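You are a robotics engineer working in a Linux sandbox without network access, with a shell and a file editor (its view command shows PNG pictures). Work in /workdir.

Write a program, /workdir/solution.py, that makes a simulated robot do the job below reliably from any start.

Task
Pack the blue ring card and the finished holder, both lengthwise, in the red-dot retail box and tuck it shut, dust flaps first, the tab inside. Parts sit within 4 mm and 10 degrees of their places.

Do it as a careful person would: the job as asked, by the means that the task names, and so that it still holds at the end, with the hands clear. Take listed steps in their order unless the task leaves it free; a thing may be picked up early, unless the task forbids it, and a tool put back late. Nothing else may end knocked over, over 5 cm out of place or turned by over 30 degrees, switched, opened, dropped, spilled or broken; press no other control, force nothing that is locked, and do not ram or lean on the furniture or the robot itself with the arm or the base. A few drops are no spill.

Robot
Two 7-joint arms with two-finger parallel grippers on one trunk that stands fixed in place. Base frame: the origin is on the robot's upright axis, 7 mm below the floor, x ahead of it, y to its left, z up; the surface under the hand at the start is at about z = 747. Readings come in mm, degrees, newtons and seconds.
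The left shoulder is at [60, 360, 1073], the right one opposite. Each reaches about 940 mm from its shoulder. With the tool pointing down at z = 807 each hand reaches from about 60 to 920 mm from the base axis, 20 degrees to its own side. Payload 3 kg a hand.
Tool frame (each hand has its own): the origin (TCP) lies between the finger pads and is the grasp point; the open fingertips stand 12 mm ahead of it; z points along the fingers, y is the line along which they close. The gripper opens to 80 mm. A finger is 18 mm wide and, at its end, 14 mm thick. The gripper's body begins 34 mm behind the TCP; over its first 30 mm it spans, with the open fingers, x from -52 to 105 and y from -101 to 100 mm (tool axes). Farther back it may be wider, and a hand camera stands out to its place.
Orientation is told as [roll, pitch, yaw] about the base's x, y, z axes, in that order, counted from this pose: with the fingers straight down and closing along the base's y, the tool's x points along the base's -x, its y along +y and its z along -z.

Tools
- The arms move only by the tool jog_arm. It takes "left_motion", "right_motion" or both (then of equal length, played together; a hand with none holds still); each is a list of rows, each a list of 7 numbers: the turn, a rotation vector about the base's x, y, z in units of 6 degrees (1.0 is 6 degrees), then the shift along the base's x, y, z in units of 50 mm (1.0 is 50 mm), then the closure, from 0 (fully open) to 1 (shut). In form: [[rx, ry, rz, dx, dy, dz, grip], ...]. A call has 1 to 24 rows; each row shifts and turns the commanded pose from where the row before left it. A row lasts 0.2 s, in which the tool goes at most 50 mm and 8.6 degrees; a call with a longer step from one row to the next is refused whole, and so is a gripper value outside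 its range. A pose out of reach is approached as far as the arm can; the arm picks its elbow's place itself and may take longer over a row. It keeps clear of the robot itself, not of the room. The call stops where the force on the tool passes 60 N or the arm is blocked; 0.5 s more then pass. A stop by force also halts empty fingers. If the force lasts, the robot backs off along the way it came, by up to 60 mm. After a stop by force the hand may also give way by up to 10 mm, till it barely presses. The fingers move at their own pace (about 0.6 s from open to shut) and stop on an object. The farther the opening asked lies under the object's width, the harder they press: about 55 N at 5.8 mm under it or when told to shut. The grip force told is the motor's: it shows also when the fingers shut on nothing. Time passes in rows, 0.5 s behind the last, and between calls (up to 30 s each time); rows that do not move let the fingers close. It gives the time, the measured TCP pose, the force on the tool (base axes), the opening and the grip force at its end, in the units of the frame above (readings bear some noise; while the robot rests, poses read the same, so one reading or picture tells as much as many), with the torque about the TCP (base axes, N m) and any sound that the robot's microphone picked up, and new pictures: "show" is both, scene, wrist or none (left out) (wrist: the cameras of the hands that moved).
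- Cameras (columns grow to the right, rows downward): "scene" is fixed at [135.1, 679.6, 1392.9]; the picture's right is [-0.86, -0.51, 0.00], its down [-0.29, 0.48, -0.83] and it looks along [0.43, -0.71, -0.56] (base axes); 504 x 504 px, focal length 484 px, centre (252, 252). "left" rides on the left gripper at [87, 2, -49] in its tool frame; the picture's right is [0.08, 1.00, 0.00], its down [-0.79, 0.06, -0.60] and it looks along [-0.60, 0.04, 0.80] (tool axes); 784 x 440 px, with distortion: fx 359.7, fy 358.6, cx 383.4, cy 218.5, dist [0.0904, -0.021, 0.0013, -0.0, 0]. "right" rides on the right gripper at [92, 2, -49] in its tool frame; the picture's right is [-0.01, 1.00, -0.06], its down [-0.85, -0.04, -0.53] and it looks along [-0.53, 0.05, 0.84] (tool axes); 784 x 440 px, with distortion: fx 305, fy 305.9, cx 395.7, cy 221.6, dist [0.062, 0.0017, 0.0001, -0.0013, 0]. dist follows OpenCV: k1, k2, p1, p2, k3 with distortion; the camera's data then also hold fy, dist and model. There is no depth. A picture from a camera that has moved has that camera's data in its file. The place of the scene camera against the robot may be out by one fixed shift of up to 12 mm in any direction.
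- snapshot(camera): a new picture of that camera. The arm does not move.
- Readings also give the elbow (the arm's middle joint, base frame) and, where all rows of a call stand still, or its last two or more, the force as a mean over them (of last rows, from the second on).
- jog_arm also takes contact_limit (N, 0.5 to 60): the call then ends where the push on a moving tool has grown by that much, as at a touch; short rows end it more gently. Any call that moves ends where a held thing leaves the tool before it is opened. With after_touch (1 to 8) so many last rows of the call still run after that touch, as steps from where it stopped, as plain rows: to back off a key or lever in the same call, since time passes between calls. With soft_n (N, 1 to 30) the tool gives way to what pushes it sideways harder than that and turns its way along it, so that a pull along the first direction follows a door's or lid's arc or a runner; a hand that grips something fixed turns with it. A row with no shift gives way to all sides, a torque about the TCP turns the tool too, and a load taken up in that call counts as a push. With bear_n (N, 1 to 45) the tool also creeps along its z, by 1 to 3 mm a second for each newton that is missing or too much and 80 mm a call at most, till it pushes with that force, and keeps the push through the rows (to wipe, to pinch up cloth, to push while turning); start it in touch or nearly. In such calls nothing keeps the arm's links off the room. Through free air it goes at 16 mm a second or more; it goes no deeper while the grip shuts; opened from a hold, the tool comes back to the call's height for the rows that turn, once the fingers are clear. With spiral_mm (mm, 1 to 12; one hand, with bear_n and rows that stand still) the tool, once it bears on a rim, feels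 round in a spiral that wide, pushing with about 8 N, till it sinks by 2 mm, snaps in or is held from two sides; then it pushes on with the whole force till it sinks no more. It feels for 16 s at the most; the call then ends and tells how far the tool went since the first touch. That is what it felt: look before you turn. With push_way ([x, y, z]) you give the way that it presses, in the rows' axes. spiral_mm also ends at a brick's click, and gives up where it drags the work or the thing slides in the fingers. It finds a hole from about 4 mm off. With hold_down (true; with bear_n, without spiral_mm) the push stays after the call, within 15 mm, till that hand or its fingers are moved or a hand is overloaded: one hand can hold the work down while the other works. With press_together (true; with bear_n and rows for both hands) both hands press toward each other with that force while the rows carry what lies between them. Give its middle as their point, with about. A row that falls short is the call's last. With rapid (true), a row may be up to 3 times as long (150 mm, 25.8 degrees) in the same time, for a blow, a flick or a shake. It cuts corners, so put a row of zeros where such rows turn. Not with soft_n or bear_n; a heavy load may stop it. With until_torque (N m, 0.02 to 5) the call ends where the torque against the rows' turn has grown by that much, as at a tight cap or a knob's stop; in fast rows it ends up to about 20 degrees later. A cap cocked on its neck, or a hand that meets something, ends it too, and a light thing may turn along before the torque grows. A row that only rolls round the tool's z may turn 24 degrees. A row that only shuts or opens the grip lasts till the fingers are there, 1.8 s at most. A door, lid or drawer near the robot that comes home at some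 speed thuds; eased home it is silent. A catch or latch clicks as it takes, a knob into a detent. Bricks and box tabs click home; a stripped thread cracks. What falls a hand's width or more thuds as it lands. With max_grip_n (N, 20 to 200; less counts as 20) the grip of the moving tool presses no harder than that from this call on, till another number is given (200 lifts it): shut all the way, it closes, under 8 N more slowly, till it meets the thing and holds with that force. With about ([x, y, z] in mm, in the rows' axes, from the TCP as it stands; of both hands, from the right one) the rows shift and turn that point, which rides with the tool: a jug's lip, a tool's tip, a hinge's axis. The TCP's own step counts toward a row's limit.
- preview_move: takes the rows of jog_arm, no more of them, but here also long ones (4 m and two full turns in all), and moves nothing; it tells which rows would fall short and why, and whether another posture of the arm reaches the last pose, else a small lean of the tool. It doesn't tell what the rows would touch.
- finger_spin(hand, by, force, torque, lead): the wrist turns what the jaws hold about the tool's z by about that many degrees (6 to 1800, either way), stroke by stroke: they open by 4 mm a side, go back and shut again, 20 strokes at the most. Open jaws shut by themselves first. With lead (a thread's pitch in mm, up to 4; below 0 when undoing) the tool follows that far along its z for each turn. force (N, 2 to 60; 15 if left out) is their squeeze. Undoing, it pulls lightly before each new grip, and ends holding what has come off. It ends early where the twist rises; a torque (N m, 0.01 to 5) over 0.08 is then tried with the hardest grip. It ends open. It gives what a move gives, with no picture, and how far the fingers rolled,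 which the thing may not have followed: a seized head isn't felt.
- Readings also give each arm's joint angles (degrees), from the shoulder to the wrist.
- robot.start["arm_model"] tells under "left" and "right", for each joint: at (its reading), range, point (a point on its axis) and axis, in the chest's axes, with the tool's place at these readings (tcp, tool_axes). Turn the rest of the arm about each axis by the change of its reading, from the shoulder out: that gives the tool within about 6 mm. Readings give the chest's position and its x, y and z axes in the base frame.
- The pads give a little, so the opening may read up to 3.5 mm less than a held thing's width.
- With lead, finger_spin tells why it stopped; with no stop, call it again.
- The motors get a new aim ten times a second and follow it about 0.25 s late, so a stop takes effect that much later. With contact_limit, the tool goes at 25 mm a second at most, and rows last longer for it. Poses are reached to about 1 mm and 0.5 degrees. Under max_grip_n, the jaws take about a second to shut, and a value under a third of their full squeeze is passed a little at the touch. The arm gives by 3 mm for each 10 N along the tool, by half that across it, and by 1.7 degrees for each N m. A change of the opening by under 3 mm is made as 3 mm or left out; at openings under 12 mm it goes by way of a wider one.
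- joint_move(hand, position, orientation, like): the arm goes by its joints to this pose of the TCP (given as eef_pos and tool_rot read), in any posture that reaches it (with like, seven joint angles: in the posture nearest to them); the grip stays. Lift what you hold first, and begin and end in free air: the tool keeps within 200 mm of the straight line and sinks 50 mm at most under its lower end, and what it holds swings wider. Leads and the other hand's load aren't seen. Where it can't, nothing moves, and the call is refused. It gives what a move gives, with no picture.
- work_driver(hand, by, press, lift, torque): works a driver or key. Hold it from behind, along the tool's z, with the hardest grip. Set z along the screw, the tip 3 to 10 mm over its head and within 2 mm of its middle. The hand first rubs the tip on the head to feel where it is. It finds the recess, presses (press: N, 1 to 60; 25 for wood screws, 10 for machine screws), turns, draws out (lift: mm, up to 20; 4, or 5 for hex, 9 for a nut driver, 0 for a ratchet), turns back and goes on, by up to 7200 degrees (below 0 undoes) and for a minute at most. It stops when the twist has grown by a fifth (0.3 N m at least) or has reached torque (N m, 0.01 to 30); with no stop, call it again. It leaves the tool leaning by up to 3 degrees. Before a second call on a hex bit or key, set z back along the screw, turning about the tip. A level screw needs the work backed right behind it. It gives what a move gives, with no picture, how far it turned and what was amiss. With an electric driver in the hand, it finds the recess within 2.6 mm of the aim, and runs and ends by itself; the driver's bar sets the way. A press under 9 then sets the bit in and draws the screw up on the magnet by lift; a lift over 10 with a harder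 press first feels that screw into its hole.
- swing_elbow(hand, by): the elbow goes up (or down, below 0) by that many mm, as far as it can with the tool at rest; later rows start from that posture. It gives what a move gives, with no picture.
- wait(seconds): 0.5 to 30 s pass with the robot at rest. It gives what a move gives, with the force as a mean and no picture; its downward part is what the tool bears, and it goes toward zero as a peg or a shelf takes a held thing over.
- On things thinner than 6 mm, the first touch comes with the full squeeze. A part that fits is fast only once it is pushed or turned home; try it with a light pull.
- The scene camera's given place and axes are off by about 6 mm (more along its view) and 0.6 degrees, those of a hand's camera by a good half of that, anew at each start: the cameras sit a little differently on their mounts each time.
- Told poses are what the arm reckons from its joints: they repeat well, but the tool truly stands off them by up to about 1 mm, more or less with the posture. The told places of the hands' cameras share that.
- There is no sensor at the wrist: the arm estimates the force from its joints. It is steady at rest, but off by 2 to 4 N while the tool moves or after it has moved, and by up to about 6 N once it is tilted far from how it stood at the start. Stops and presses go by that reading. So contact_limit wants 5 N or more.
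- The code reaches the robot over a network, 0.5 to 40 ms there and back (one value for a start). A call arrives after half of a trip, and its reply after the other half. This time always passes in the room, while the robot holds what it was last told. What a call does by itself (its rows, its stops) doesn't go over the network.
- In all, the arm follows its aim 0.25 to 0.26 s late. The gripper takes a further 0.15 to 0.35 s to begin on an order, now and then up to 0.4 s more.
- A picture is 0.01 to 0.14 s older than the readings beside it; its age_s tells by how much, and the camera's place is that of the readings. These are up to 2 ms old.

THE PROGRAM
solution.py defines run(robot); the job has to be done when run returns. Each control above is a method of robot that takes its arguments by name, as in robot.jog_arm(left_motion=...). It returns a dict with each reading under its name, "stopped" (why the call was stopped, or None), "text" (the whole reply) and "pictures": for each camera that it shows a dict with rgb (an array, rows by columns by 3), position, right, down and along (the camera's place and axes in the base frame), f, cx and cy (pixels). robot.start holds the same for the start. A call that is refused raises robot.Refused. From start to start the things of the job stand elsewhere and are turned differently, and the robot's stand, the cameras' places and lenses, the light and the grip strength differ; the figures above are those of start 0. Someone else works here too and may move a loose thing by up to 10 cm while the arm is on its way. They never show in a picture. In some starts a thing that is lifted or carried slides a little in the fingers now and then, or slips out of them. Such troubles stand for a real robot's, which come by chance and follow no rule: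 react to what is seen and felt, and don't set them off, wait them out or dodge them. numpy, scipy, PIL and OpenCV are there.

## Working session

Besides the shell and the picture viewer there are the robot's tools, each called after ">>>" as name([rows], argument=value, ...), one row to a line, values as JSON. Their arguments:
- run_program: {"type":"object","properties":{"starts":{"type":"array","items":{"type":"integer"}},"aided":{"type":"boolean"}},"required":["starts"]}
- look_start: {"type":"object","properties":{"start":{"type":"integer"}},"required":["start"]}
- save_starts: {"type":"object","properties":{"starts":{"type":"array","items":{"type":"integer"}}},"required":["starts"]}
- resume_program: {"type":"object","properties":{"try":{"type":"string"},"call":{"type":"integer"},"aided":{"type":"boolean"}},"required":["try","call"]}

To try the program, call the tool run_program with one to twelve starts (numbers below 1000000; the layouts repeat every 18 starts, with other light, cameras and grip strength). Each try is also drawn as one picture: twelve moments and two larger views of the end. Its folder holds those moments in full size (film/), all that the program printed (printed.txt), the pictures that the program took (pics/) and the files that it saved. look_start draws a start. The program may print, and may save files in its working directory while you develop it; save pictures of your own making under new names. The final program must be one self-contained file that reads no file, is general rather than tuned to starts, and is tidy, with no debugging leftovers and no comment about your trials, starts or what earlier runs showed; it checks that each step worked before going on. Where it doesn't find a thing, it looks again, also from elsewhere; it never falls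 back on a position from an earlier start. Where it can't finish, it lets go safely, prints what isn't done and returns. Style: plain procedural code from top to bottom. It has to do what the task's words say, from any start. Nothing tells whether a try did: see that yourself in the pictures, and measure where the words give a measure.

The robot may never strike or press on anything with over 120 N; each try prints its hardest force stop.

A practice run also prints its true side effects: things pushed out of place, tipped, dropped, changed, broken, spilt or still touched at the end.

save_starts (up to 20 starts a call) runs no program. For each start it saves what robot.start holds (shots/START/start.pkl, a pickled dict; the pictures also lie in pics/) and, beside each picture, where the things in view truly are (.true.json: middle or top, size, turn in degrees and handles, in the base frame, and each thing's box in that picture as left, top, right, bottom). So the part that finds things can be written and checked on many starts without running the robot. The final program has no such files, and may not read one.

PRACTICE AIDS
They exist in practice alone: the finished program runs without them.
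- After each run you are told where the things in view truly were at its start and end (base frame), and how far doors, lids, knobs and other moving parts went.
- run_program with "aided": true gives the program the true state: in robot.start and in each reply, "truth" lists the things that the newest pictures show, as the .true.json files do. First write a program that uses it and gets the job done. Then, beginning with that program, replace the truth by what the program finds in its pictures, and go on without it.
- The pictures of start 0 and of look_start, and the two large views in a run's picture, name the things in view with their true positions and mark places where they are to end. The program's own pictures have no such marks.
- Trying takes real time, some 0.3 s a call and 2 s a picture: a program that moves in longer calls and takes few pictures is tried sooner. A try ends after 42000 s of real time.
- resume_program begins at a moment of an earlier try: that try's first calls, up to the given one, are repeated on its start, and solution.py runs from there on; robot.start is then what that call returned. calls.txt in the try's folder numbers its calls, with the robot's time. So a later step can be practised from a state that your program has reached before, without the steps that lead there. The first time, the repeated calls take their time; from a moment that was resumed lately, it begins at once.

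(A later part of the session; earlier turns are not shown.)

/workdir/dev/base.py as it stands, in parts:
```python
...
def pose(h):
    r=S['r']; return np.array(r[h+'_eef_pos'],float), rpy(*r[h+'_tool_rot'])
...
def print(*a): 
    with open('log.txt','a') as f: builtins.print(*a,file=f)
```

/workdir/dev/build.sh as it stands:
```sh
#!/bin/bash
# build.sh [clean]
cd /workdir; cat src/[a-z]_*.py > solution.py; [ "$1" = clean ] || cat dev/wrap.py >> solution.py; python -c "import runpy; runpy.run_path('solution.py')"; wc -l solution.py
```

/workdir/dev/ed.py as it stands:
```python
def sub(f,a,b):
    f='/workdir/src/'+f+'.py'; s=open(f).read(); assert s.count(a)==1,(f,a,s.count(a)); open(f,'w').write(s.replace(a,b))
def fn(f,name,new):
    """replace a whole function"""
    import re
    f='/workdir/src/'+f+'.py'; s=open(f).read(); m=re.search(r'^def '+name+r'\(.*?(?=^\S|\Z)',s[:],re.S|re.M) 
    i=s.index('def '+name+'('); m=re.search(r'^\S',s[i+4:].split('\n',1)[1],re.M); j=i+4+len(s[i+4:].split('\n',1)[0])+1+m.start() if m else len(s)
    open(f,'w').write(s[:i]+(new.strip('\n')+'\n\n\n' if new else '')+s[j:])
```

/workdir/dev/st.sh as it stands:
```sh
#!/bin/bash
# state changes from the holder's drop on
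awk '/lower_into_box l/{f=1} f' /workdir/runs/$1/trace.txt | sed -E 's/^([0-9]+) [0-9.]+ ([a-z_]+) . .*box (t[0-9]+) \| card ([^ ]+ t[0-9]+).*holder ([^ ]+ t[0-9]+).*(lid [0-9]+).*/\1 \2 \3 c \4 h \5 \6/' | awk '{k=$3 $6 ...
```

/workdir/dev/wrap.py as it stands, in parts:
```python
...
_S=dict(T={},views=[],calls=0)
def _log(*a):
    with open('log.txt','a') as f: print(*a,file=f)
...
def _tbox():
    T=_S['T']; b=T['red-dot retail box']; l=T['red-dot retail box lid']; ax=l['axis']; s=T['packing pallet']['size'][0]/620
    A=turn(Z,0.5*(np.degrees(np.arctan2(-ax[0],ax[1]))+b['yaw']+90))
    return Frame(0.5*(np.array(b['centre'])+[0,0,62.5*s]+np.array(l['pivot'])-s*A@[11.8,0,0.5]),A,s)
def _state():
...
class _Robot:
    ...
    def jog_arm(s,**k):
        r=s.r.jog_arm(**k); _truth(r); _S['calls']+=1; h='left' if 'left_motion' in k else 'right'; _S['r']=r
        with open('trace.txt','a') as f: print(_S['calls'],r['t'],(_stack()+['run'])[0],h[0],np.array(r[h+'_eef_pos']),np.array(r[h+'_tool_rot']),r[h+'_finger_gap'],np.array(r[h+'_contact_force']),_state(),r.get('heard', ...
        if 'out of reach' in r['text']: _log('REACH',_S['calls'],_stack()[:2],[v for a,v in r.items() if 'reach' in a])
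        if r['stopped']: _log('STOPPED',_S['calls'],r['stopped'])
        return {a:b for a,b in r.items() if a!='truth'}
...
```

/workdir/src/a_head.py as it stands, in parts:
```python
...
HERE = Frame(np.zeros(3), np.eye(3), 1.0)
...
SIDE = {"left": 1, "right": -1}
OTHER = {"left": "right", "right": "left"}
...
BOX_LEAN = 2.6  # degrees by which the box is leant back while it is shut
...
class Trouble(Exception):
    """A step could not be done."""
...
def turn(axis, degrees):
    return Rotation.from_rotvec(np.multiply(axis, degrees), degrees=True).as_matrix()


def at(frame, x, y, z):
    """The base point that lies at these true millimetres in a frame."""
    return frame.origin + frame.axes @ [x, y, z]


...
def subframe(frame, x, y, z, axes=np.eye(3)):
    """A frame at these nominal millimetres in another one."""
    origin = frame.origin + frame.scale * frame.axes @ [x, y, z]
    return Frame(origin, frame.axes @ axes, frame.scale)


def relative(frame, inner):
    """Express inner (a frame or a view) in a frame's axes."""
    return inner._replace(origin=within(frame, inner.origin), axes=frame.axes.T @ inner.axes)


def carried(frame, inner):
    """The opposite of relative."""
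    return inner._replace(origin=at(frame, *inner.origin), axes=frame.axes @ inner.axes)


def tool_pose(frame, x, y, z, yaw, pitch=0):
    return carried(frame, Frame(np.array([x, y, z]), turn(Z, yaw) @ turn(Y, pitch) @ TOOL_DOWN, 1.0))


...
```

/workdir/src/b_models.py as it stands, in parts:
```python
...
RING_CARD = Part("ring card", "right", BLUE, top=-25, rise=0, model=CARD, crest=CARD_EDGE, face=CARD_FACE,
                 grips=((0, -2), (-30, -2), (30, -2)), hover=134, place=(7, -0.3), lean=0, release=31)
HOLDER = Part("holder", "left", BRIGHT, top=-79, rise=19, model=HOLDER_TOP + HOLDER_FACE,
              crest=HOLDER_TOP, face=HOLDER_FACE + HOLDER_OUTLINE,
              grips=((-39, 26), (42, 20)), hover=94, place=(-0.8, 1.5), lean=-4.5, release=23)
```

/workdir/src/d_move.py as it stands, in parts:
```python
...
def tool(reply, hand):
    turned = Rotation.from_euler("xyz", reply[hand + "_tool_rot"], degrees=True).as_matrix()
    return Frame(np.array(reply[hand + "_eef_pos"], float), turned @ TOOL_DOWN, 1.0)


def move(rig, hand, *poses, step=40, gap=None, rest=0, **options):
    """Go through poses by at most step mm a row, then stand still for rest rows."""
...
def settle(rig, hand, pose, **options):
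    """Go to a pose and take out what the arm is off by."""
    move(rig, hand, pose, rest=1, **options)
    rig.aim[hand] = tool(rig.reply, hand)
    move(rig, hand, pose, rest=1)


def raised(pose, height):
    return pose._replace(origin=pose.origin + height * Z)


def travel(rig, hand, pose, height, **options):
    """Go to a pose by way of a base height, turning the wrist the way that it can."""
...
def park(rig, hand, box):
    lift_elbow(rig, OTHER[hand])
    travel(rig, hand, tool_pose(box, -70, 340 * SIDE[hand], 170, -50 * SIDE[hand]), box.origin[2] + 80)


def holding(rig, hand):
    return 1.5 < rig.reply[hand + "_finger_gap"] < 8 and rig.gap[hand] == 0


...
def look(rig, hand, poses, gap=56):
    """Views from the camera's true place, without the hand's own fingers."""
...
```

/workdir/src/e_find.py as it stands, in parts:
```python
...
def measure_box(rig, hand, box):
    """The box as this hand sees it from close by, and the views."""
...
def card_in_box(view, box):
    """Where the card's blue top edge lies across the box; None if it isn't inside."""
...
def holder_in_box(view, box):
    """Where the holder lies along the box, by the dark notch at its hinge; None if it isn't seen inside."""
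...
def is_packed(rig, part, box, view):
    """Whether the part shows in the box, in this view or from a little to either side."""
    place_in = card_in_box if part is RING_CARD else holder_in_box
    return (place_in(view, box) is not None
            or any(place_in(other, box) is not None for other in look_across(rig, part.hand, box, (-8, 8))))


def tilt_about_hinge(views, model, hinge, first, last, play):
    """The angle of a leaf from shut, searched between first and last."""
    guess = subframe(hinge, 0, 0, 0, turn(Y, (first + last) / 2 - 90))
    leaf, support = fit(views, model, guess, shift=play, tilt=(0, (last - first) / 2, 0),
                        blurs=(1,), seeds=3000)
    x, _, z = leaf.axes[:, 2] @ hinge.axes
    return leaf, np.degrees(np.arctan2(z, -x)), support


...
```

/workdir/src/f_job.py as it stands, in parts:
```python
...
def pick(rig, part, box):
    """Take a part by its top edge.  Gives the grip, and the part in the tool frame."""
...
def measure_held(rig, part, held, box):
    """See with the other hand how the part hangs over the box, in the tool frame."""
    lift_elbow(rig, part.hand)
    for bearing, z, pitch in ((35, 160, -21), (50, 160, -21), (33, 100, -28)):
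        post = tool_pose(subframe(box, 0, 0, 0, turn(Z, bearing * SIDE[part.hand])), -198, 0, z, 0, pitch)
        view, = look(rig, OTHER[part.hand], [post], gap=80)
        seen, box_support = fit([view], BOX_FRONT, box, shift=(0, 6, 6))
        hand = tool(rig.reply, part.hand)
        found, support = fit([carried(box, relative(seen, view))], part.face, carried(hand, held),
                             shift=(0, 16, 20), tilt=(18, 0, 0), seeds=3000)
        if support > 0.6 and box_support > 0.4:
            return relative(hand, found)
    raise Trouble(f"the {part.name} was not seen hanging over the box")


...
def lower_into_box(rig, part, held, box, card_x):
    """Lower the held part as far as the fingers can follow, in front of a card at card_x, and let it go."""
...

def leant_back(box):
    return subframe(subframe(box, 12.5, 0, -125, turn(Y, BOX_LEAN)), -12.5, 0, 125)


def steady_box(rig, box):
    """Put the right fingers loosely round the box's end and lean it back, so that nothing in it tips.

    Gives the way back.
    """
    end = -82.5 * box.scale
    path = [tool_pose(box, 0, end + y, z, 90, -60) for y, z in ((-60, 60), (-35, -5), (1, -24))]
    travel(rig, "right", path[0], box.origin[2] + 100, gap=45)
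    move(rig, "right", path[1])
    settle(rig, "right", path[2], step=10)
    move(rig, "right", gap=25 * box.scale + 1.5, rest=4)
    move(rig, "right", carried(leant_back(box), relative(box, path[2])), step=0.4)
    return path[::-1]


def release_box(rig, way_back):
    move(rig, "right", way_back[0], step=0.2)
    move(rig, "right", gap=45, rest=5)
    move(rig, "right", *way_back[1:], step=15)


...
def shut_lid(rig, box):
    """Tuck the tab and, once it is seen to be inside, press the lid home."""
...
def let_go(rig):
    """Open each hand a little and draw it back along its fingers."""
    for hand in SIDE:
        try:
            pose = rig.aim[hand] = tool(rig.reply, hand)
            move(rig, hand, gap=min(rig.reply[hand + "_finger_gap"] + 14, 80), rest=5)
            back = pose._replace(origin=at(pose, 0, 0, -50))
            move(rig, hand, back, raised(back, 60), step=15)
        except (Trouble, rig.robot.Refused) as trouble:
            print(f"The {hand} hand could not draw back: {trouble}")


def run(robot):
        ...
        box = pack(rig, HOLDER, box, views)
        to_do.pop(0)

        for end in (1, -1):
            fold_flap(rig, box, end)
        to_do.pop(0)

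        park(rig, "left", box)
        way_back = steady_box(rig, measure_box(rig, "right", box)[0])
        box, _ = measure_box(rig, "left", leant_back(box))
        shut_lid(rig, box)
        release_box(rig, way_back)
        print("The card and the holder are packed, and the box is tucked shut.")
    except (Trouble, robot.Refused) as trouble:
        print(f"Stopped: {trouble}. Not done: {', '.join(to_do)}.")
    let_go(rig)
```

```bash
cd /workdir && sed -i 's/(lid \[0-9\]+)/(lid -?[0-9]+)/; s/END{print}'"'"'/END{print}'"'"' | cut -c1-90/' dev/st.sh && dev/st.sh 035_start43 | tail -8; grep -E "^35[1-4] " runs/035_start33/trace.txt | cut -c1-100; grep " steady_box " runs/035_start33/trace.txt | cut -c1-170
cat > solution.py <<'E'
import numpy as np
def run(robot):
    def log(r):
        t=r['truth']; t=t.get('things',t) if isinstance(t,dict) else t
        T={x['name']:x for x in t}; b=T['red-dot retail box']
        with open('log.txt','a') as f: print(r['right_eef_pos'],r['right_tool_rot'],r['right_contact_force'],np.round(r['right_elbow']),b['centre'],b['tilt'],*[T[n]['tilt'] for n in('ring card','finished holder') if n in T],file=f)
    for row in [[0,0,0,0,-12/50,6.3/50,1-45/80]]*3+[[0,0,0,0,-5/50,13/50,1-45/80]]*5:
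        log(robot.jog_arm(right_motion=[row]))
E
```

```text
276 tuck_tab t3 c 7.0,0.2,-10 t4 h -1.0,1.0,-32 t83 lid 21
277 tuck_tab t2 c 7.0,0.2,-9 t3 h -1.0,1.0,-32 t84 lid 20
279 lid_angle t2 c 7.0,0.1,-9 t2 h -1.0,1.0,-32 t84 lid 20
282 lid_angle t2 c 7.0,0.1,-9 t3 h -1.0,1.0,-32 t84 lid 20
285 press_lid t2 c 7.0,0.1,-9 t2 h -1.0,1.0,-32 t84 lid 20
295 release_box t0 c 8.0,0.1,-9 t0 h -1.0,1.0,-32 t91 lid -0
296 release_box t0 c 8.0,0.1,-9 t0 h -1.0,1.0,-32 t90 lid -0
301 let_go t0 c 8.0,0.1,-9 t0 h -1.0,1.0,-32 t90 lid -0
352 463.4 release_box r [464.7 -31.  849. ] [ -0.1 -60.   89.2] 24.8 [ 0.3 -0.6 -1.9] box t0 | card 
353 465.3 release_box r [464.8 -31.  849. ] [ -0.1 -60.   89.2] 44.8 [ 0.5 -0.6 -1.9] box t0 | card 
354 467.4 release_box r [463.4 -92.9 932.7] [  0.  -60.   89.1] 44.8 [ 0.5 -0.5 -1.3] box t0 | card 
302 392.4 steady_box r [463.  -92.9 931.8] [  0.6 -59.8  88.1] 44.8 [ 0.2 -2.2 -0.6] box t0 | card 7.0,-1.9,-9 t0 y-179 h-0 | holder -1.0,-1.0,-31 t91 y-1 h7 | L42 R42 li
303 393.3 steady_box r [463.1 -68.7 867.5] [  0.6 -59.8  88.2] 44.8 [ 0.7 -2.  -1.3] box t0 | card 7.0,-1.9,-9 t0 y-179 h-0 | holder -1.0,-1.0,-31 t91 y-1 h7 | L42 R42 li
304 395.1 steady_box r [463.5 -32.3 847.8] [  0.5 -59.8  88.2] 44.8 [ 1.  -1.1 -1.4] box t0 | card 7.0,-1.9,-9 t0 y-179 h-0 | holder -1.0,-1.0,-31 t91 y-1 h7 | L42 R42 li
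305 396.0 steady_box r [464.7 -31.9 849.1] [ -0.3 -60.   89.5] 44.8 [ 0.7 -1.8 -2.1] box t0 | card 7.0,-1.9,-9 t0 y-179 h-0 | holder -1.0,-1.0,-31 t91 y-1 h7 | L42 R42 li
306 397.7 steady_box r [464.7 -31.9 849.1] [ -0.3 -60.   89.5] 24.8 [ 0.7 -1.8 -2.1] box t0 | card 7.0,-1.9,-9 t0 y-179 h-0 | holder -2.0,-1.0,-31 t90 y0 h7 | L42 R42 lid
307 400.4 steady_box r [469.  -31.7 849.5] [  5.7 -60.1  84.2] 24.9 [-0.6 -0.7 -1.7] box t3 | card 7.0,-1.9,-9 t3 y-179 h-0 | holder -2.0,-1.0,-32 t87 y0 h8 | L42 R42 lid
```

>>> resume_program(try="035_start33", call=353, aided=true)

```text
start 33: the program ran to its end; ended at 471 s after 8 calls; force stops 0; side effects: none; picture: runs/042_start33/film.png
truly, at the start (base frame, mm): ring card middle [369.0, -146.0, 803.0], turned 89.0 degrees; finished holder middle [377.0, 232.0, 783.0], turned -91.0 degrees; orange-sealed box middle [687.0, 454.0, 812.0], turned -124.0 degrees; blue-sealed box middle [640.0, 488.0, 812.0], turned -124.0 degrees; red-sealed box middle [591.0, 519.0, 812.0], turned -124.0 degrees; red-dot retail box right dust flap middle [465.0, -33.0, 881.0], turned to 92.0 degrees (shut 0.0, open 90.0); green-sealed box middle [544.0, 553.0, 812.0], turned -124.0 degrees; red-dot retail box left dust flap middle [468.0, 120.0, 881.0], turned to 92.0 degrees (shut 0.0, open 90.0); red-dot retail box tuck tab middle [480.0, 43.0, 900.0], turned to 20.0 degrees (shut 90.0, open 22.0); ribbed foam stand middle [616.0, 504.0, 763.0], turned -124.0 degrees; red-dot retail box lid middle [479.0, 43.0, 884.0], turned to 100.0 degrees (shut 0.0, open 110.0); retail box leaflet middle [720.0, 114.0, 878.0], turned -92.0 degrees; red-dot retail box middle [466.0, 43.0, 815.0], turned -91.0 degrees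; packing pallet middle [429.0, 44.0, 770.0], turned -91.0 degrees
truly, at the end (base frame, mm): red-dot retail box lid middle [466.0, 43.0, 874.0], turned to -0.0 degrees (shut 0.0, open 110.0); red-dot retail box right dust flap middle [465.0, -25.0, 873.0], turned to 0.8 degrees (shut 0.0, open 90.0); red-dot retail box tuck tab middle [456.0, 43.0, 868.0], turned to 87.8 degrees (shut 90.0, open 22.0); red-dot retail box middle [466.0, 43.0, 815.0], turned -91.0 degrees; packing pallet middle [429.0, 44.0, 770.0], turned -91.0 degrees; retail box leaflet middle [720.0, 114.0, 878.0], turned -92.0 degrees
truly, parts that move: red-dot retail box right dust flap turns from 0 (shut) to 90 (open) degrees: 92 at the start, -0 to 92 on the way, 0.8 at the end; red-dot retail box left dust flap turns from 0 (shut) to 90 (open) degrees: 92 at the start, -0 to 92 on the way, 0.8 at the end; red-dot retail box tuck tab turns from 90 (shut) to 22 (open) degrees: 20 at the start, -0 to 125 on the way, 87.8 at the end; red-dot retail box lid turns from 0 (shut) to 110 (open) degrees: 100 at the start, -0 to 175 on the way, -0 at the end
```

```bash
cd /workdir && d=$(ls -d runs/0* | tail -1); echo $d; cat $d/log.txt | cut -c1-150
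```

```text
runs/042_start33
[464.9, -43.0, 855.5] [-0.1, -60.0, 89.2] [0.9, 0.2, -1.1] [ 214. -272. 1347.] [466.0, 43.0, 815.0] 0 5 91
[464.5, -55.4, 861.8] [-0.1, -60.0, 89.2] [0.6, -0.4, -1.4] [ 209. -280. 1352.] [466.0, 43.0, 815.0] 0 5 91
[464.2, -67.3, 868.0] [-0.2, -60.0, 89.3] [0.0, -0.4, -1.0] [ 204. -286. 1357.] [466.0, 43.0, 815.0] 0 5 91
[464.8, -72.5, 880.7] [-0.1, -60.0, 89.2] [1.1, -0.9, -2.3] [ 195. -294. 1363.] [466.0, 43.0, 815.0] 0 5 91
[464.2, -77.8, 894.0] [-0.1, -60.0, 89.2] [0.3, 0.1, -1.2] [ 185. -301. 1369.] [466.0, 43.0, 815.0] 0 5 91
[464.9, -82.5, 907.1] [-0.1, -60.0, 89.2] [0.9, -0.9, -3.3] [ 175. -308. 1374.] [466.0, 43.0, 815.0] 0 5 91
[464.3, -88.2, 920.1] [-0.1, -60.0, 89.2] [1.6, -1.5, -2.6] [ 165. -316. 1379.] [466.0, 43.0, 815.0] 0 5 91
[464.7, -92.6, 933.1] [-0.1, -60.0, 89.2] [1.1, 0.3, -1.9] [ 155. -323. 1383.] [466.0, 43.0, 815.0] 0 5 91
```

```bash
cd /workdir && grep -E "^353 " runs/035_start33/trace.txt | cut -c85-170; for d in runs/03[1-5]_*; do grep " bend_lid_back " $d/trace.txt | grep -o "box t[0-9]*" | sort | tail -1; done | sort | uniq -c; for d in runs/03[1-5]_*; do grep " steady_box " $d/trace.txt | grep -o "box t[0-9]*" | sort | tail -1; done | sort | uniq -c;  for d in runs/03[1-5]_*; do grep " tuck_tab " $d/trace.txt | grep -o "box t[0-9]*" | sort | tail -1; done | sort | uniq -c; dev/st.sh 035_start43 | head -8;  dev/st.sh 035_start44 | head -8; grep " steady_box " runs/035_start39/trace.txt | cut -c1-150 | tail -2
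```

```text
] box t0 | card 3.0,-1.9,-9 t5 y-180 h-0 | holder -2.0,-1.0,-32 t91 y-1 h7 | L1 R1 lid
      1 box t2
     46 box t3
      1 box t4
     37 box t2
      1 box t3
     19 box t3
     19 box t4
192 lower_into_box t0 c 6.0,0.1,-9 t0 h -93.5,188.8,7 t90 lid 139
201 lower_into_box t0 c -1.0,-0.0,-9 t9 h -5.0,0.9,-32 t97 lid 139
250 steady_box t2 c -1.0,-0.0,-9 t7 h -5.0,0.9,-31 t94 lid 138
275 tuck_tab t3 c 7.0,0.2,-10 t4 h -1.0,1.0,-32 t82 lid 53
276 tuck_tab t3 c 7.0,0.2,-10 t4 h -1.0,1.0,-32 t83 lid 21
277 tuck_tab t2 c 7.0,0.2,-9 t3 h -1.0,1.0,-32 t84 lid 20
279 lid_angle t2 c 7.0,0.1,-9 t2 h -1.0,1.0,-32 t84 lid 20
282 lid_angle t2 c 7.0,0.1,-9 t3 h -1.0,1.0,-32 t84 lid 20
192 lower_into_box t0 c 6.1,-0.4,-9 t0 h -97.9,190.0,4 t90 lid 140
200 lower_into_box t0 c 6.1,-0.4,-9 t0 h -0.2,2.0,57 t89 lid 140
201 lower_into_box t0 c 6.1,-0.4,-9 t0 h -4.2,1.6,-33 t98 lid 140
216 fold_flap t0 c 5.1,-0.5,-9 t0 h -5.2,1.5,-33 t97 lid 140
217 fold_flap t0 c 6.1,-0.4,-9 t0 h -4.2,1.6,-33 t98 lid 139
244 steady_box t2 c 6.1,-0.4,-10 t2 h -5.2,1.5,-34 t96 lid 138
255 stand_lid_up t1 c 6.1,-0.5,-10 t1 h -5.2,1.6,-34 t96 lid 98
257 find_tab t2 c 6.1,-0.5,-10 t2 h -5.2,1.6,-34 t96 lid 98
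250 323.6 steady_box r [ 487.7 -105.3  846.2] [  0.5 -59.9  92. ] 25.1 [-2.2 -0.6 -0.3] box t0 | card 0.0,1.0,-9 t9 y-179 h-1 | holder -3.3,-6.9,-32 t
251 326.4 steady_box r [ 492.  -105.4  846.3] [  5.5 -59.9  87.7] 25.1 [-2.5 -0.1 -0.6] box t2 | card 0.1,2.0,-9 t7 y-180 h0 | holder -4.3,-6.8,-32 t9grep: runs/034_start30/trace.txt: No such file or directory
grep: runs/034_start30/trace.txt: No such file or directory
grep: runs/034_start30/trace.txt: No such file or directory
```

```bash
cd /workdir
cat > solution.py <<'E'
import numpy as np
def run(robot):
    def log(r):
        t=r['truth']; t=t.get('things',t) if isinstance(t,dict) else t
        T={x['name']:x for x in t}; b=T['red-dot retail box']
        with open('log.txt','a') as f: print(r['right_eef_pos'][0],r['right_contact_force'],r['right_finger_gap'],b['centre'][0],b['tilt'],*[T[n]['tilt'] for n in('ring card','finished holder') if n in T],T['packing pallet']['centre'][0],T['red-dot retail box lid']['pivot'][0],r.get('heard'),file=f)
    g=1-robot.start['right_finger_gap']/80
    for i in range(13):
        log(robot.jog_arm(right_motion=[[0,0.15/6,0,0.25/50,0,0,g]]*2))
E
```

```text
(no output)
```

>>> resume_program(try="035_start39", call=251, aided=true)

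```text
start 39: the program ran to its end; ended at 338 s after 13 calls; force stops 0; side effects: box is still touched; picture: runs/043_start39/film.png
truly, at the start (base frame, mm): ring card middle [398.0, -226.0, 799.0], turned 93.0 degrees; finished holder middle [365.0, 147.0, 776.0], turned 170.0 degrees; red-dot retail box right dust flap middle [488.0, -106.0, 878.0], turned to 92.0 degrees (shut 0.0, open 90.0); red-dot retail box tuck tab middle [498.0, -27.0, 898.0], turned to 20.0 degrees (shut 90.0, open 22.0); red-dot retail box left dust flap middle [481.0, 50.0, 878.0], turned to 92.0 degrees (shut 0.0, open 90.0); red-dot retail box lid middle [497.0, -27.0, 881.0], turned to 100.0 degrees (shut 0.0, open 110.0); green-sealed box middle [624.0, 380.0, 808.0], turned -47.0 degrees; red-dot retail box middle [484.0, -28.0, 811.0], turned -87.0 degrees; red-sealed box middle [668.0, 418.0, 808.0], turned -47.0 degrees; retail box leaflet middle [736.0, -140.0, 873.0], turned -85.0 degrees; packing pallet middle [447.0, -30.0, 765.0], turned -87.0 degrees; blue-sealed box middle [708.0, 459.0, 808.0], turned -47.0 degrees; ribbed foam stand middle [687.0, 439.0, 757.0], turned -47.0 degrees
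truly, at the end (base frame, mm): red-dot retail box right dust flap middle [497.0, -99.0, 876.0], turned to 41.7 degrees (shut 0.0, open 90.0); red-dot retail box lid middle [512.0, -28.0, 877.0], turned to 137.0 degrees (shut 0.0, open 110.0); red-dot retail box middle [488.0, -29.0, 812.0], turned -87.0 degrees; red-dot retail box tuck tab middle [524.0, -27.0, 888.0], turned to 13.0 degrees (shut 90.0, open 22.0); packing pallet middle [447.0, -30.0, 765.0], turned -87.0 degrees; red-dot retail box left dust flap middle [490.0, 42.0, 876.0], turned to 42.0 degrees (shut 0.0, open 90.0); retail box leaflet middle [736.0, -140.0, 873.0], turned -85.0 degrees; green-sealed box middle [624.0, 380.0, 808.0], turned -47.0 degrees; red-sealed box middle [668.0, 418.0, 808.0], turned -47.0 degrees; blue-sealed box middle [708.0, 459.0, 808.0], turned -47.0 degrees; ribbed foam stand middle [687.0, 439.0, 757.0], turned -47.0 degrees
truly, parts that move: red-dot retail box right dust flap turns from 0 (shut) to 90 (open) degrees: 92 at the start, -0 to 92 on the way, 41.7 at the end; red-dot retail box tuck tab turns from 90 (shut) to 22 (open) degrees: 20 at the start, 0.4 to 20 on the way, 13 at the end; red-dot retail box left dust flap turns from 0 (shut) to 90 (open) degrees: 92 at the start, -0 to 92 on the way, 42 at the end; red-dot retail box lid turns from 0 (shut) to 110 (open) degrees: 100 at the start, 100 to 175 on the way, 137 at the end; export carton right bottom flap turns from 90 (shut) to 0 (open) degrees: -0 at the start, -0 to -0 on the way, -0 at the end
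```

```bash
cd /workdir && d=$(ls -d runs/0* | tail -1); echo $d; cat $d/log.txt | cut -c1-150
```

```text
runs/043_start39
492.4 [-2.7, -1.5, -0.3] 25.1 487.0 3 6 99 447.0 501.0 None
492.4 [-2.5, -0.5, -1.2] 25.1 487.0 3 6 99 447.0 501.0 None
493.3 [-3.5, 0.3, 0.2] 25.1 487.0 3 5 98 447.0 502.0 None
493.2 [-3.3, 0.0, -1.3] 25.1 487.0 3 5 98 447.0 502.0 None
493.2 [-3.3, -0.4, -1.5] 25.1 487.0 3 5 98 447.0 502.0 None
493.8 [-5.1, -0.1, -0.8] 25.4 487.0 4 5 97 447.0 502.0 None
493.8 [-5.1, -0.1, -0.6] 25.4 487.0 4 5 97 447.0 502.0 None
493.9 [-5.5, -0.2, -0.7] 25.4 487.0 4 5 97 447.0 503.0 None
494.0 [-5.8, -0.5, 0.4] 25.4 487.0 4 5 97 447.0 503.0 None
494.0 [-5.8, -1.2, -0.2] 25.4 487.0 4 4 97 447.0 503.0 None
494.4 [-6.5, -1.4, 0.4] 25.4 488.0 4 4 97 447.0 503.0 None
494.9 [-7.5, -0.7, -0.5] 25.4 488.0 4 4 97 447.0 503.0 None
495.3 [-8.8, -1.6, 0.8] 25.7 488.0 5 4 97 447.0 504.0 None
```

```bash
cd /workdir
cat > dev/x6_tail.py <<'E'
def run(robot):
    robot=_Robot(robot)
    rig = SimpleNamespace(robot=robot, reply=robot.start, mount={'left':HERE,'right':HERE}); _S['r']=robot.start
    rig.aim = {hand: tool(rig.reply, hand) for hand in SIDE}
    rig.gap = {hand: 60 for hand in SIDE}
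    move(rig,'left',rest=1); box=_tbox(); park(rig,'left',box)
    end = -82.5 * box.scale
    path = [tool_pose(box, 0, end + y, z, 90, -60) for y, z in ((-60, 60), (-35, -5), (1, -24))]
    travel(rig, "right", path[0], box.origin[2] + 100, gap=45)
    move(rig, "right", path[1]); settle(rig, "right", path[2], step=10)
    move(rig, "right", gap=25 * box.scale + 1.5, rest=4)
    P=lambda a:carried(subframe(subframe(box, 12.5, 0, -125, turn(Y, a)), -12.5, 0, 125),relative(box,path[2]))
    _log('start',_state())
    for a,b in ((0,5.2),(-3,5.2),(-3,7),(-3.5,9)):
        move(rig,'right',P(a),step=0.4); move(rig,'right',P(b),step=40); _log(a,b,_state(),rig.reply['right_contact_force'],rig.reply.get('heard'))
        if _S['T']['finished holder']['tilt']<90: break
    move(rig,'right',P(3.6),step=0.4); move(rig,'right',gap=25*box.scale+5,rest=3); _log('wide',_state(),rig.reply['right_finger_gap'])
    move(rig,'right',P(0),step=0.2);  move(rig,'right',gap=45,rest=3); _log('end',_state())
E
dev/build.sh; cat dev/x6_tail.py >> solution.py; for r in 033_start33 031_start25; do tail -1 runs/$r/calls.txt; grep " lower_into_box l " runs/$r/trace.txt | tail -1 | cut -c1-30; done
```

```text
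976 solution.py
332 387.0 s jog_arm
204 254.0 lower_into_box l [46
328 382.5 s jog_arm
200 252.6 lower_into_box l [53
```

>>> resume_program(try="033_start33", call=204, aided=true)

```text
start 33: the program ran to its end; ended at 280 s after 14 calls; force stops 0; side effects: the hand isn't clear of retail ring; picture: runs/044_start33/film.png
truly, at the start (base frame, mm): ring card middle [369.0, -146.0, 803.0], turned 89.0 degrees; finished holder middle [377.0, 232.0, 783.0], turned -91.0 degrees; orange-sealed box middle [687.0, 454.0, 812.0], turned -124.0 degrees; blue-sealed box middle [640.0, 488.0, 812.0], turned -124.0 degrees; red-sealed box middle [591.0, 519.0, 812.0], turned -124.0 degrees; red-dot retail box right dust flap middle [465.0, -33.0, 881.0], turned to 92.0 degrees (shut 0.0, open 90.0); green-sealed box middle [544.0, 553.0, 812.0], turned -124.0 degrees; red-dot retail box left dust flap middle [468.0, 120.0, 881.0], turned to 92.0 degrees (shut 0.0, open 90.0); red-dot retail box tuck tab middle [480.0, 43.0, 900.0], turned to 20.0 degrees (shut 90.0, open 22.0); ribbed foam stand middle [616.0, 504.0, 763.0], turned -124.0 degrees; red-dot retail box lid middle [479.0, 43.0, 884.0], turned to 100.0 degrees (shut 0.0, open 110.0); retail box leaflet middle [720.0, 114.0, 878.0], turned -92.0 degrees; red-dot retail box middle [466.0, 43.0, 815.0], turned -91.0 degrees; packing pallet middle [429.0, 44.0, 770.0], turned -91.0 degrees
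truly, at the end (base frame, mm): red-dot retail box right dust flap middle [464.0, -33.0, 881.0], turned to 90.8 degrees (shut 0.0, open 90.0); red-dot retail box lid middle [484.0, 43.0, 881.0], turned to 137.2 degrees (shut 0.0, open 110.0); red-dot retail box middle [465.0, 43.0, 815.0], turned -91.0 degrees; red-dot retail box tuck tab middle [495.0, 42.0, 893.0], turned to 12.3 degrees (shut 90.0, open 22.0); packing pallet middle [429.0, 44.0, 770.0], turned -91.0 degrees; red-dot retail box left dust flap middle [467.0, 119.0, 881.0], turned to 90.8 degrees (shut 0.0, open 90.0); retail box leaflet middle [720.0, 114.0, 878.0], turned -92.0 degrees; green-sealed box middle [544.0, 553.0, 812.0], turned -124.0 degrees; red-sealed box middle [591.0, 519.0, 812.0], turned -124.0 degrees; blue-sealed box middle [640.0, 488.0, 812.0], turned -124.0 degrees; orange-sealed box middle [687.0, 454.0, 812.0], turned -124.0 degrees; ribbed foam stand middle [616.0, 504.0, 763.0], turned -124.0 degrees
truly, parts that move: red-dot retail box right dust flap turns from 0 (shut) to 90 (open) degrees: 92 at the start, 90.8 to 92 on the way, 90.8 at the end; red-dot retail box left dust flap turns from 0 (shut) to 90 (open) degrees: 92 at the start, 90.8 to 92 on the way, 90.8 at the end; red-dot retail box tuck tab turns from 90 (shut) to 22 (open) degrees: 20 at the start, -0 to 20 on the way, 12.3 at the end; red-dot retail box lid turns from 0 (shut) to 110 (open) degrees: 100 at the start, 100 to 175 on the way, 137.2 at the end
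```

>>> resume_program(try="035_start39", call=246, aided=true)

```text
start 39: the program ran to its end; ended at 373 s after 23 calls; force stops 0; side effects: the hand isn't clear of retail ring; picture: runs/045_start39/film.png
truly, at the start (base frame, mm): ring card middle [398.0, -226.0, 799.0], turned 93.0 degrees; finished holder middle [365.0, 147.0, 776.0], turned 170.0 degrees; red-dot retail box right dust flap middle [488.0, -106.0, 878.0], turned to 92.0 degrees (shut 0.0, open 90.0); red-dot retail box tuck tab middle [498.0, -27.0, 898.0], turned to 20.0 degrees (shut 90.0, open 22.0); red-dot retail box left dust flap middle [481.0, 50.0, 878.0], turned to 92.0 degrees (shut 0.0, open 90.0); red-dot retail box lid middle [497.0, -27.0, 881.0], turned to 100.0 degrees (shut 0.0, open 110.0); green-sealed box middle [624.0, 380.0, 808.0], turned -47.0 degrees; red-dot retail box middle [484.0, -28.0, 811.0], turned -87.0 degrees; red-sealed box middle [668.0, 418.0, 808.0], turned -47.0 degrees; retail box leaflet middle [736.0, -140.0, 873.0], turned -85.0 degrees; packing pallet middle [447.0, -30.0, 765.0], turned -87.0 degrees; blue-sealed box middle [708.0, 459.0, 808.0], turned -47.0 degrees; ribbed foam stand middle [687.0, 439.0, 757.0], turned -47.0 degrees
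truly, at the end (base frame, mm): ring card middle [492.0, -26.0, 802.0], turned 93.0 degrees; red-dot retail box right dust flap middle [487.0, -99.0, 875.0], turned to 42.0 degrees (shut 0.0, open 90.0); red-dot retail box lid middle [502.0, -27.0, 878.0], turned to 135.1 degrees (shut 0.0, open 110.0); red-dot retail box middle [483.0, -28.0, 811.0], turned -87.0 degrees; red-dot retail box tuck tab middle [513.0, -27.0, 891.0], turned to 14.2 degrees (shut 90.0, open 22.0); packing pallet middle [447.0, -30.0, 765.0], turned -87.0 degrees; red-dot retail box left dust flap middle [481.0, 43.0, 875.0], turned to 42.3 degrees (shut 0.0, open 90.0); retail box leaflet middle [736.0, -140.0, 873.0], turned -85.0 degrees; green-sealed box middle [624.0, 380.0, 808.0], turned -47.0 degrees; red-sealed box middle [668.0, 418.0, 808.0], turned -47.0 degrees; blue-sealed box middle [708.0, 459.0, 808.0], turned -47.0 degrees; ribbed foam stand middle [687.0, 439.0, 757.0], turned -47.0 degrees
truly, parts that move: red-dot retail box right dust flap turns from 0 (shut) to 90 (open) degrees: 92 at the start, -0 to 92 on the way, 42 at the end; red-dot retail box tuck tab turns from 90 (shut) to 22 (open) degrees: 20 at the start, 0.4 to 20 on the way, 14.2 at the end; red-dot retail box left dust flap turns from 0 (shut) to 90 (open) degrees: 92 at the start, -0 to 92 on the way, 42.3 at the end; red-dot retail box lid turns from 0 (shut) to 110 (open) degrees: 100 at the start, 100 to 175 on the way, 135.1 at the end; export carton right bottom flap turns from 90 (shut) to 0 (open) degrees: -0 at the start, -0 to -0 on the way, -0 at the end
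```

```bash
cd /workdir && for d in $(ls -d runs/0* | tail -2); do echo $d; cat $d/log.txt | cut -c1-170; done
```

```text
runs/044_start33
start box t0 | card -1.0,-0.0,-9 t10 y-180 h-1 | holder -4.0,-0.1,-31 t98 y-1 h7 | L91 R91 lid 138 tab 12
0 5.2 box t4 | card 7.0,0.1,-10 t4 y-180 h-0 | holder -1.0,-0.0,-32 t82 y0 h8 | L91 R91 lid 138 tab 12 [-3.3, 0.3, -1.3] None
wide box t3 | card 8.0,0.1,-10 t3 y-180 h-0 | holder -2.0,-0.0,-32 t87 y0 h8 | L91 R91 lid 137 tab 12 28.0
end box t0 | card 8.0,0.1,-9 t0 y-180 h-0 | holder 0.0,0.0,-32 t90 y0 h7 | L91 R91 lid 137 tab 12
runs/045_start39
start box t0 | card 0.0,1.0,-9 t9 y-179 h-1 | holder -3.3,-6.9,-32 t101 y1 h7 | L42 R42 lid 138 tab 12
0 5.2 box t4 | card -0.9,2.0,-9 t5 y-180 h0 | holder -5.3,-6.8,-32 t97 y0 h7 | L42 R42 lid 138 tab 12 [-5.5, -0.5, 0.5] None
-3 5.2 box t4 | card -0.9,2.0,-9 t5 y-180 h0 | holder -5.3,-6.8,-32 t98 y0 h8 | L42 R42 lid 137 tab 13 [-5.4, -1.6, -0.5] None
-3 7 box t5 | card -0.9,2.0,-9 t4 y-180 h0 | holder -5.3,-6.8,-32 t97 y0 h7 | L42 R42 lid 136 tab 13 [-8.8, 0.0, -1.8] None
-3.5 9 box t5 | card 0.0,1.0,-9 t2 y-180 h0 | holder -5.3,-6.8,-32 t93 y0 h7 | L42 R42 lid 136 tab 14 [-10.5, -0.7, 3.5] None
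wide box t1 | card 8.1,1.6,-9 t1 y-180 h0 | holder 0.7,-7.0,-32 t89 y-1 h7 | L42 R42 lid 135 tab 14 29.0
end box t0 | card 9.1,1.6,-9 t0 y-180 h-1 | holder 2.7,-7.1,-32 t90 y-1 h7 | L42 R42 lid 135 tab 14
```

```bash
cd /workdir && for d in runs/044_* runs/045_*; do tail -12 $d/trace.txt | cut -c1-92; done; cat dev/tk.py | head -20; python dev/tk.py 035 2>&1 | cut -c1-200
```

```text
3 261.5 run r [463.1 -93.7 933.6] [  0.1 -60.3  88.5] 44.8 [ 0.8 -0.9  0.2] box t0 | card -1
4 262.4 run r [463.4 -69.  868.3] [  0.2 -60.3  88.4] 44.8 [ 0.  -1.5 -0.8] box t0 | card -1
5 264.2 run r [464.6 -32.5 848.7] [  0.2 -60.1  88.4] 44.8 [ 0.8 -1.5 -1.3] box t0 | card -1
6 265.1 run r [464.4 -33.  849.9] [  0.2 -60.1  88.9] 44.8 [ 0.5 -0.8 -1.9] box t0 | card -1
7 266.8 run r [464.4 -33.  850. ] [  0.2 -60.1  88.9] 24.8 [ 0.5 -0.8 -1.8] box t0 | card -1
8 267.5 run r [464.3 -33.  849.9] [  0.2 -60.1  88.9] 24.8 [ 0.4 -1.  -1.8] box t0 | card -1
9 268.2 run r [471.1 -33.2 849.7] [ 10.8 -59.7  79.8] 25.3 [-3.3  0.3 -1.3] box t4 | card 7.
10 270.1 run r [470.  -33.7 850.6] [  7.8 -60.   82.1] 25.1 [-1.  -0.7 -2.4] box t4 | card 7
11 271.2 run r [470.  -33.7 850.7] [  7.3 -59.6  82.5] 28.0 [ 0.5 -1.2 -1.2] box t3 | card 8
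12 276.6 run r [465.4 -33.9 850.9] [  2.  -60.1  87.1] 28.0 [ 1.6 -0.7 -1.9] box t0 | card 8
13 278.3 run r [463.3 -33.1 851.1] [ -0.3 -60.1  89.1] 28.0 [ 0.2 -1.  -1.5] box t0 | card 8
14 279.8 run r [463.8 -34.  851. ] [ -0.3 -60.1  89.1] 44.9 [ 0.  -1.  -1.5] box t0 | card 8
12 338.4 run r [ 494.  -104.2  848.8] [ 10.4 -59.6  83.1] 25.4 [-5.4 -1.6 -0.5] box t4 | car
13 343.7 run r [ 486.4 -104.4  848.8] [ -0.1 -60.4  92.3] 25.1 [-0.8 -0.5 -0.3] box t0 | car
14 346.4 run r [ 482.  -104.9  848.8] [ -5.9 -60.1  97.1] 25.4 [ 1.5 -0.6  0. ] box t4 | car
15 347.5 run r [ 495.4 -103.8  849.7] [ 14.7 -59.2  79.6] 25.7 [-8.8  0.  -1.8] box t5 | car
16 352.8 run r [ 488.6 -103.8  849.9] [  2.8 -60.3  89.9] 25.1 [-0.9  0.3  0. ] box t1 | car
17 357.4 run r [ 481.4 -104.1  850.2] [ -6.5 -60.2  97.6] 25.4 [ 2.6  0.1 -0.7] box t4 | car
18 358.3 run r [ 496.5 -102.6  851.5] [ 18.6 -58.9  76.4] 26.1 [-10.5  -0.7   3.5] box t5 | 
19 363.4 run r [ 491.7 -103.5  852. ] [  7.7 -60.2  85.4] 25.1 [-1.1  0.3 -1.6] box t3 | car
20 364.5 run r [ 491.7 -103.5  851.9] [  7.7 -60.2  85.4] 29.0 [-1.1  0.2 -1.6] box t1 | car
21 369.8 run r [ 487.4 -103.3  851.7] [  2.7 -60.3  89.7] 29.0 [-0.9 -0.9 -1.3] box t0 | car
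22 371.6 run r [ 485.6 -103.6  851.6] [  1.3 -60.2  90.9] 29.0 [-1.  -0.7 -1.4] box t0 | car
23 372.9 run r [ 485.5 -103.7  851.5] [  0.4 -60.4  91.6] 44.9 [-1.1 -0.8 -1.2] box t0 | car
import sys,glob,re
for d in sorted(sum([glob.glob('/workdir/runs/'+a+'_*') for a in sys.argv[1:]],[])):
    L=[l for l in open(d+'/trace.txt') if ' tuck_tab ' in l]
    tips=re.findall(r'stand_lid_up \[ *([-\d.]+) +[-\d.]+ +([-\d.]+)',open(d+'/log.txt').read())
    for i,k in enumerate(range(0,len(L),7)):
        g=lambda l:'%s/%s t%s F%.0f,%.0f%s'%(*re.search(r'lid (\S+) tab (\d+)',l).groups(),re.search(r'box t(\d)',l).group(1),*[float(x) for x in re.findall(r'\[(.*?)\]',l)[2].split()][::2],'*'*('thud' in l))
        print(d[-11:].replace('start',''),*tips[i],' > '.join(g(l) for l in L[k+2:k+6]))
035_33 13.6 32.4 102/21 t3 F1,0 > 66/125 t3 F-3,2* > 26/116 t4 F-4,3 > 24/104 t3 F0,2
035_39 12.1 32.2 104/30 t2 F0,0 > 56/120 t4 F-3,3* > 21/109 t4 F-3,3 > 21/103 t2 F-1,0
035_40 8.5 33.7 97/30 t2 F-0,1 > 56/124 t3 F-3,3* > 21/110 t4 F-6,3 > 21/103 t2 F0,-1
035_41 10.7 32.5 98/18 t2 F-1,0 > 52/123 t4 F-4,2* > 21/110 t4 F-4,2 > 22/103 t2 F0,-0
035_42 10.7 31.9 101/28 t2 F0,-0 > 52/118 t4 F-2,3* > 23/110 t4 F-3,2 > 23/104 t2 F0,0
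035_43 9.7 33.6 97/20 t2 F2,-1 > 53/118 t3 F0,0* > 21/109 t3 F-2,-0 > 20/103 t2 F1,-3
035_44 10.9 34.5 99/26 t2 F1,1 > 56/117 t3 F-4,1* > 20/108 t3 F-2,2 > 20/103 t2 F1,-1
035_45 9.2 31.9 98/26 t2 F-3,1 > 53/117 t3 F-3,0* > 25/111 t3 F-5,1 > 26/105 t2 F-1,-2
035_46 12.5 35.2 100/19 t2 F-1,-1 > 61/118 t3 F-2,2* > 21/110 t3 F-6,1 > 22/103 t2 F-1,-1
035_47 10.5 33.2 96/18 t2 F-1,-0 > 53/125 t3 F-2,0* > 20/109 t3 F-6,2 > 20/103 t2 F1,-1
```

```bash
cd /workdir; cat > dev/tips.py <<'E'
import sys,glob,re,numpy as np
from scipy.spatial.transform import Rotation
for h,n in(('r','card'),('l','holder')):
    out=[]
    for d in sorted(sum([glob.glob('/workdir/runs/'+a+'_*/trace.txt') for a in sys.argv[1:]],[])):
        R=[l for l in open(d) if f' lower_into_box {h} ' in l]
        if len(R)<4 or not re.search(r'\] 1[23]\.\d \[',R[-1]): continue
        rot=[float(v) for v in re.findall(r'\[(.*?)\]',R[-3])[1].split()]; y=Rotation.from_euler('xyz',rot,degrees=True).as_matrix()[:,1]
        t=int(re.search(n+r' \S+ t(\d+)',R[-1]).group(1))%90; t0=int(re.search(n+r' \S+ t(\d+)',R[-3]).group(1))
        out.append((round(-np.degrees(y[2])*np.sign(y[0]),1),'*' if 3<t<80 else '','b' if t0==89 else 'f' if t0==91 else ''))
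    print(n,' '.join(f'{a}{c}{b}' for a,b,c in sorted(out)))
E
python dev/tips.py 024 025 026 031 032 033 035
```

```text
card -5.3* -5.1* -5.0* -0.4 -0.3 -0.3 -0.2 -0.2 -0.2 -0.2 -0.2* -0.1 -0.1 -0.1 -0.1 -0.1 -0.1 -0.1 -0.1 -0.1 -0.1 -0.1 -0.1 -0.1 0.0 0.0 0.0 0.0 0.0 -0.0 0.0 0.0 0.1 0.1 0.1 0.1 0.1 0.1 0.1 0.1 0.1 0.1 0.1 0.1 0.1 0.1* 0.2 0.2 0.2 0.2 0.2 0.2 0.2 0.2 0.2 0.2 0.2 0.2 0.2 0.2 0.2* 0.3 0.3 0.3 0.3 0.4
holder -0.3 -0.3f -0.2 -0.2 -0.2 -0.2 -0.2 -0.2 -0.1 -0.1 -0.1 -0.1 -0.1 -0.1 -0.1 -0.1 -0.1 -0.1 -0.1 -0.1 -0.1 -0.1 -0.1* -0.1* -0.1* -0.0 -0.0 -0.0 0.0 -0.0 0.0 -0.0 -0.0 -0.0 0.0* -0.0* 0.1 0.1 0.1 0.1 0.1 0.1 0.1 0.1* 0.2 0.2 0.2 0.2 0.2 0.2 0.2 0.2 0.2 0.2b 0.3 0.3 0.3 0.3b 0.3b 0.3b 0.3b* 0.4 0.4*
```

```bash
cd /workdir && python - <<'E'
exec(open('/workdir/dev/ed.py').read())
sub('f_job.py','''        view, = look(rig, OTHER[part.hand], [post], gap=80)
''','''        view, = look(rig, OTHER[part.hand], [post], gap=80)
        park(rig, OTHER[part.hand], box)
''')
fn('f_job.py','leant_back','''def leant_back(box, degrees):
    return subframe(subframe(box, 12.5, 0, -125, turn(Y, degrees)), -12.5, 0, 125)


def round_end(box, y=1, z=-24):
    """The right tool pose that has the box's end between the fingers."""
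    return tool_pose(box, 0, y - 82.5 * box.scale, z, 90, -60)
''')
fn('f_job.py','steady_box','''def steady_box(rig, box):
    """Put the right fingers loosely round the box's end and lean it back.

    A first, brisker lean stands up whatever has tipped forwards inside.
    """
    travel(rig, "right", round_end(box, -60, 60), box.origin[2] + 100, gap=45)
    move(rig, "right", round_end(box, -35, -5))
    settle(rig, "right", round_end(box), step=10)
    move(rig, "right", gap=25 * box.scale + 1.5, rest=4)
    move(rig, "right", round_end(leant_back(box, 2 * BOX_LEAN)))
    move(rig, "right", round_end(leant_back(box, BOX_LEAN - 0.2)), step=0.4)
''')
fn('f_job.py','release_box','''def release_box(rig, box):
    """Loosen the fingers while the box still leans, then ease it down onto its floor."""
    move(rig, "right", round_end(leant_back(box, BOX_LEAN + 1.2)), step=0.4)
    move(rig, "right", gap=25 * box.scale + 5, rest=3)
    move(rig, "right", round_end(box), step=0.2)
    move(rig, "right", gap=45, rest=5)
    move(rig, "right", round_end(box, -35, -5), round_end(box, -60, 60), step=15)
''')
fn('f_job.py','pack','''def set_down(rig, hand):
    """Lower what the hand holds till it touches something, and open the fingers a little."""
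    if holding(rig, hand):
        with suppress(Trouble):
            move(rig, hand, raised(rig.aim[hand], -200), step=5, contact_limit=8)
    move(rig, hand, gap=min(rig.reply[hand + "_finger_gap"] + 12, 80), rest=5)


def pack(rig, part, box, views):
    """Put a part into the box, which its hand has just measured in these views."""
    for _ in range(3):
        card_x = None if part is RING_CARD else card_in_box(views[1], box)
        grip, held = pick(rig, part, box)
        try:
            lower_into_box(rig, part, held, box, card_x)
            went_in = True
        except Trouble as trouble:
            print(f"Looking again: {trouble}.")
            went_in = False
            if holding(rig, part.hand):
                travel(rig, part.hand, raised(grip, 30), box.origin[2] + part.hover + 15, step=25)
            set_down(rig, part.hand)
        box, views = measure_box(rig, part.hand, box)
        hidden_by_card = went_in and (card_in_box(views[1], box) or 0) < 0
        if hidden_by_card or is_packed(rig, part, box, views[1]):
            return box
    raise Trouble(f"the {part.name} is not in the box")
''')
sub('f_job.py','''            pose = rig.aim[hand] = tool(rig.reply, hand)
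            move(rig, hand, gap=min(rig.reply[hand + "_finger_gap"] + 14, 80), rest=5)
            back = pose._replace(origin=at(pose, 0, 0, -50))
''','''            rig.aim[hand] = tool(rig.reply, hand)
            set_down(rig, hand)
            back = subframe(rig.aim[hand], 0, 0, -50)
''')
sub('f_job.py','''        way_back = steady_box(rig, measure_box(rig, "right", box)[0])
        box, _ = measure_box(rig, "left", leant_back(box))
        shut_lid(rig, box)
        release_box(rig, way_back)
        print("The card and the holder are packed, and the box is tucked shut.")
''','''        upright, _ = measure_box(rig, "right", box)
        steady_box(rig, upright)
        box, views = measure_box(rig, "left", leant_back(box, BOX_LEAN))
        shut_lid(rig, box)
        release_box(rig, upright)
        print("The card and the holder are packed, and the box is tucked shut.")
        for part in misplaced(views[1], box):
            print(f"Not done: the {part.name} was not seen within 4 mm of its place.")
''')
sub('e_find.py','''def tilt_about_hinge(''','''def misplaced(view, box):
    """The parts that don't show at their places in the box."""
    seen = ((RING_CARD, card_in_box(view, box), RING_CARD.place[0]), (HOLDER, holder_in_box(view, box), 0))
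    return [part for part, found, place in seen if found is None or abs(found - place) > 4]


def tilt_about_hinge(''')
E
cat dev/ed.py; dev/build.sh; cat dev/sum.sh
```

```text
def sub(f,a,b):
    f='/workdir/src/'+f+'.py'; s=open(f).read(); assert s.count(a)==1,(f,a,s.count(a)); open(f,'w').write(s.replace(a,b))
def fn(f,name,new):
    """replace a whole function"""
    import re
    f='/workdir/src/'+f+'.py'; s=open(f).read(); m=re.search(r'^def '+name+r'\(.*?(?=^\S|\Z)',s[:],re.S|re.M) 
    i=s.index('def '+name+'('); m=re.search(r'^\S',s[i+4:].split('\n',1)[1],re.M); j=i+4+len(s[i+4:].split('\n',1)[0])+1+m.start() if m else len(s)
    open(f,'w').write(s[:i]+(new.strip('\n')+'\n\n\n' if new else '')+s[j:])
976 solution.py
#!/bin/bash
# sum.sh run-prefix : key lines of each log
for d in /workdir/runs/$1_*; do echo "== ${d##*/}"; grep -E "^[0-9]+ (drag_card_back|lid_angle|let_go)|STOPPED|REACH" $d/log.txt | sed -E 's/ y-?1(79|80) / /; s/ \| holder -?[0-9]{2,3}\.[0-9],[^|]*//' | cut -c1-150; doneTraceback (most recent call last):
  File "<stdin>", line 2, in <module>
  File "<string>", line 2, in sub
FileNotFoundError: [Errno 2] No such file or directory: '/workdir/src/f_job.py.py'
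```

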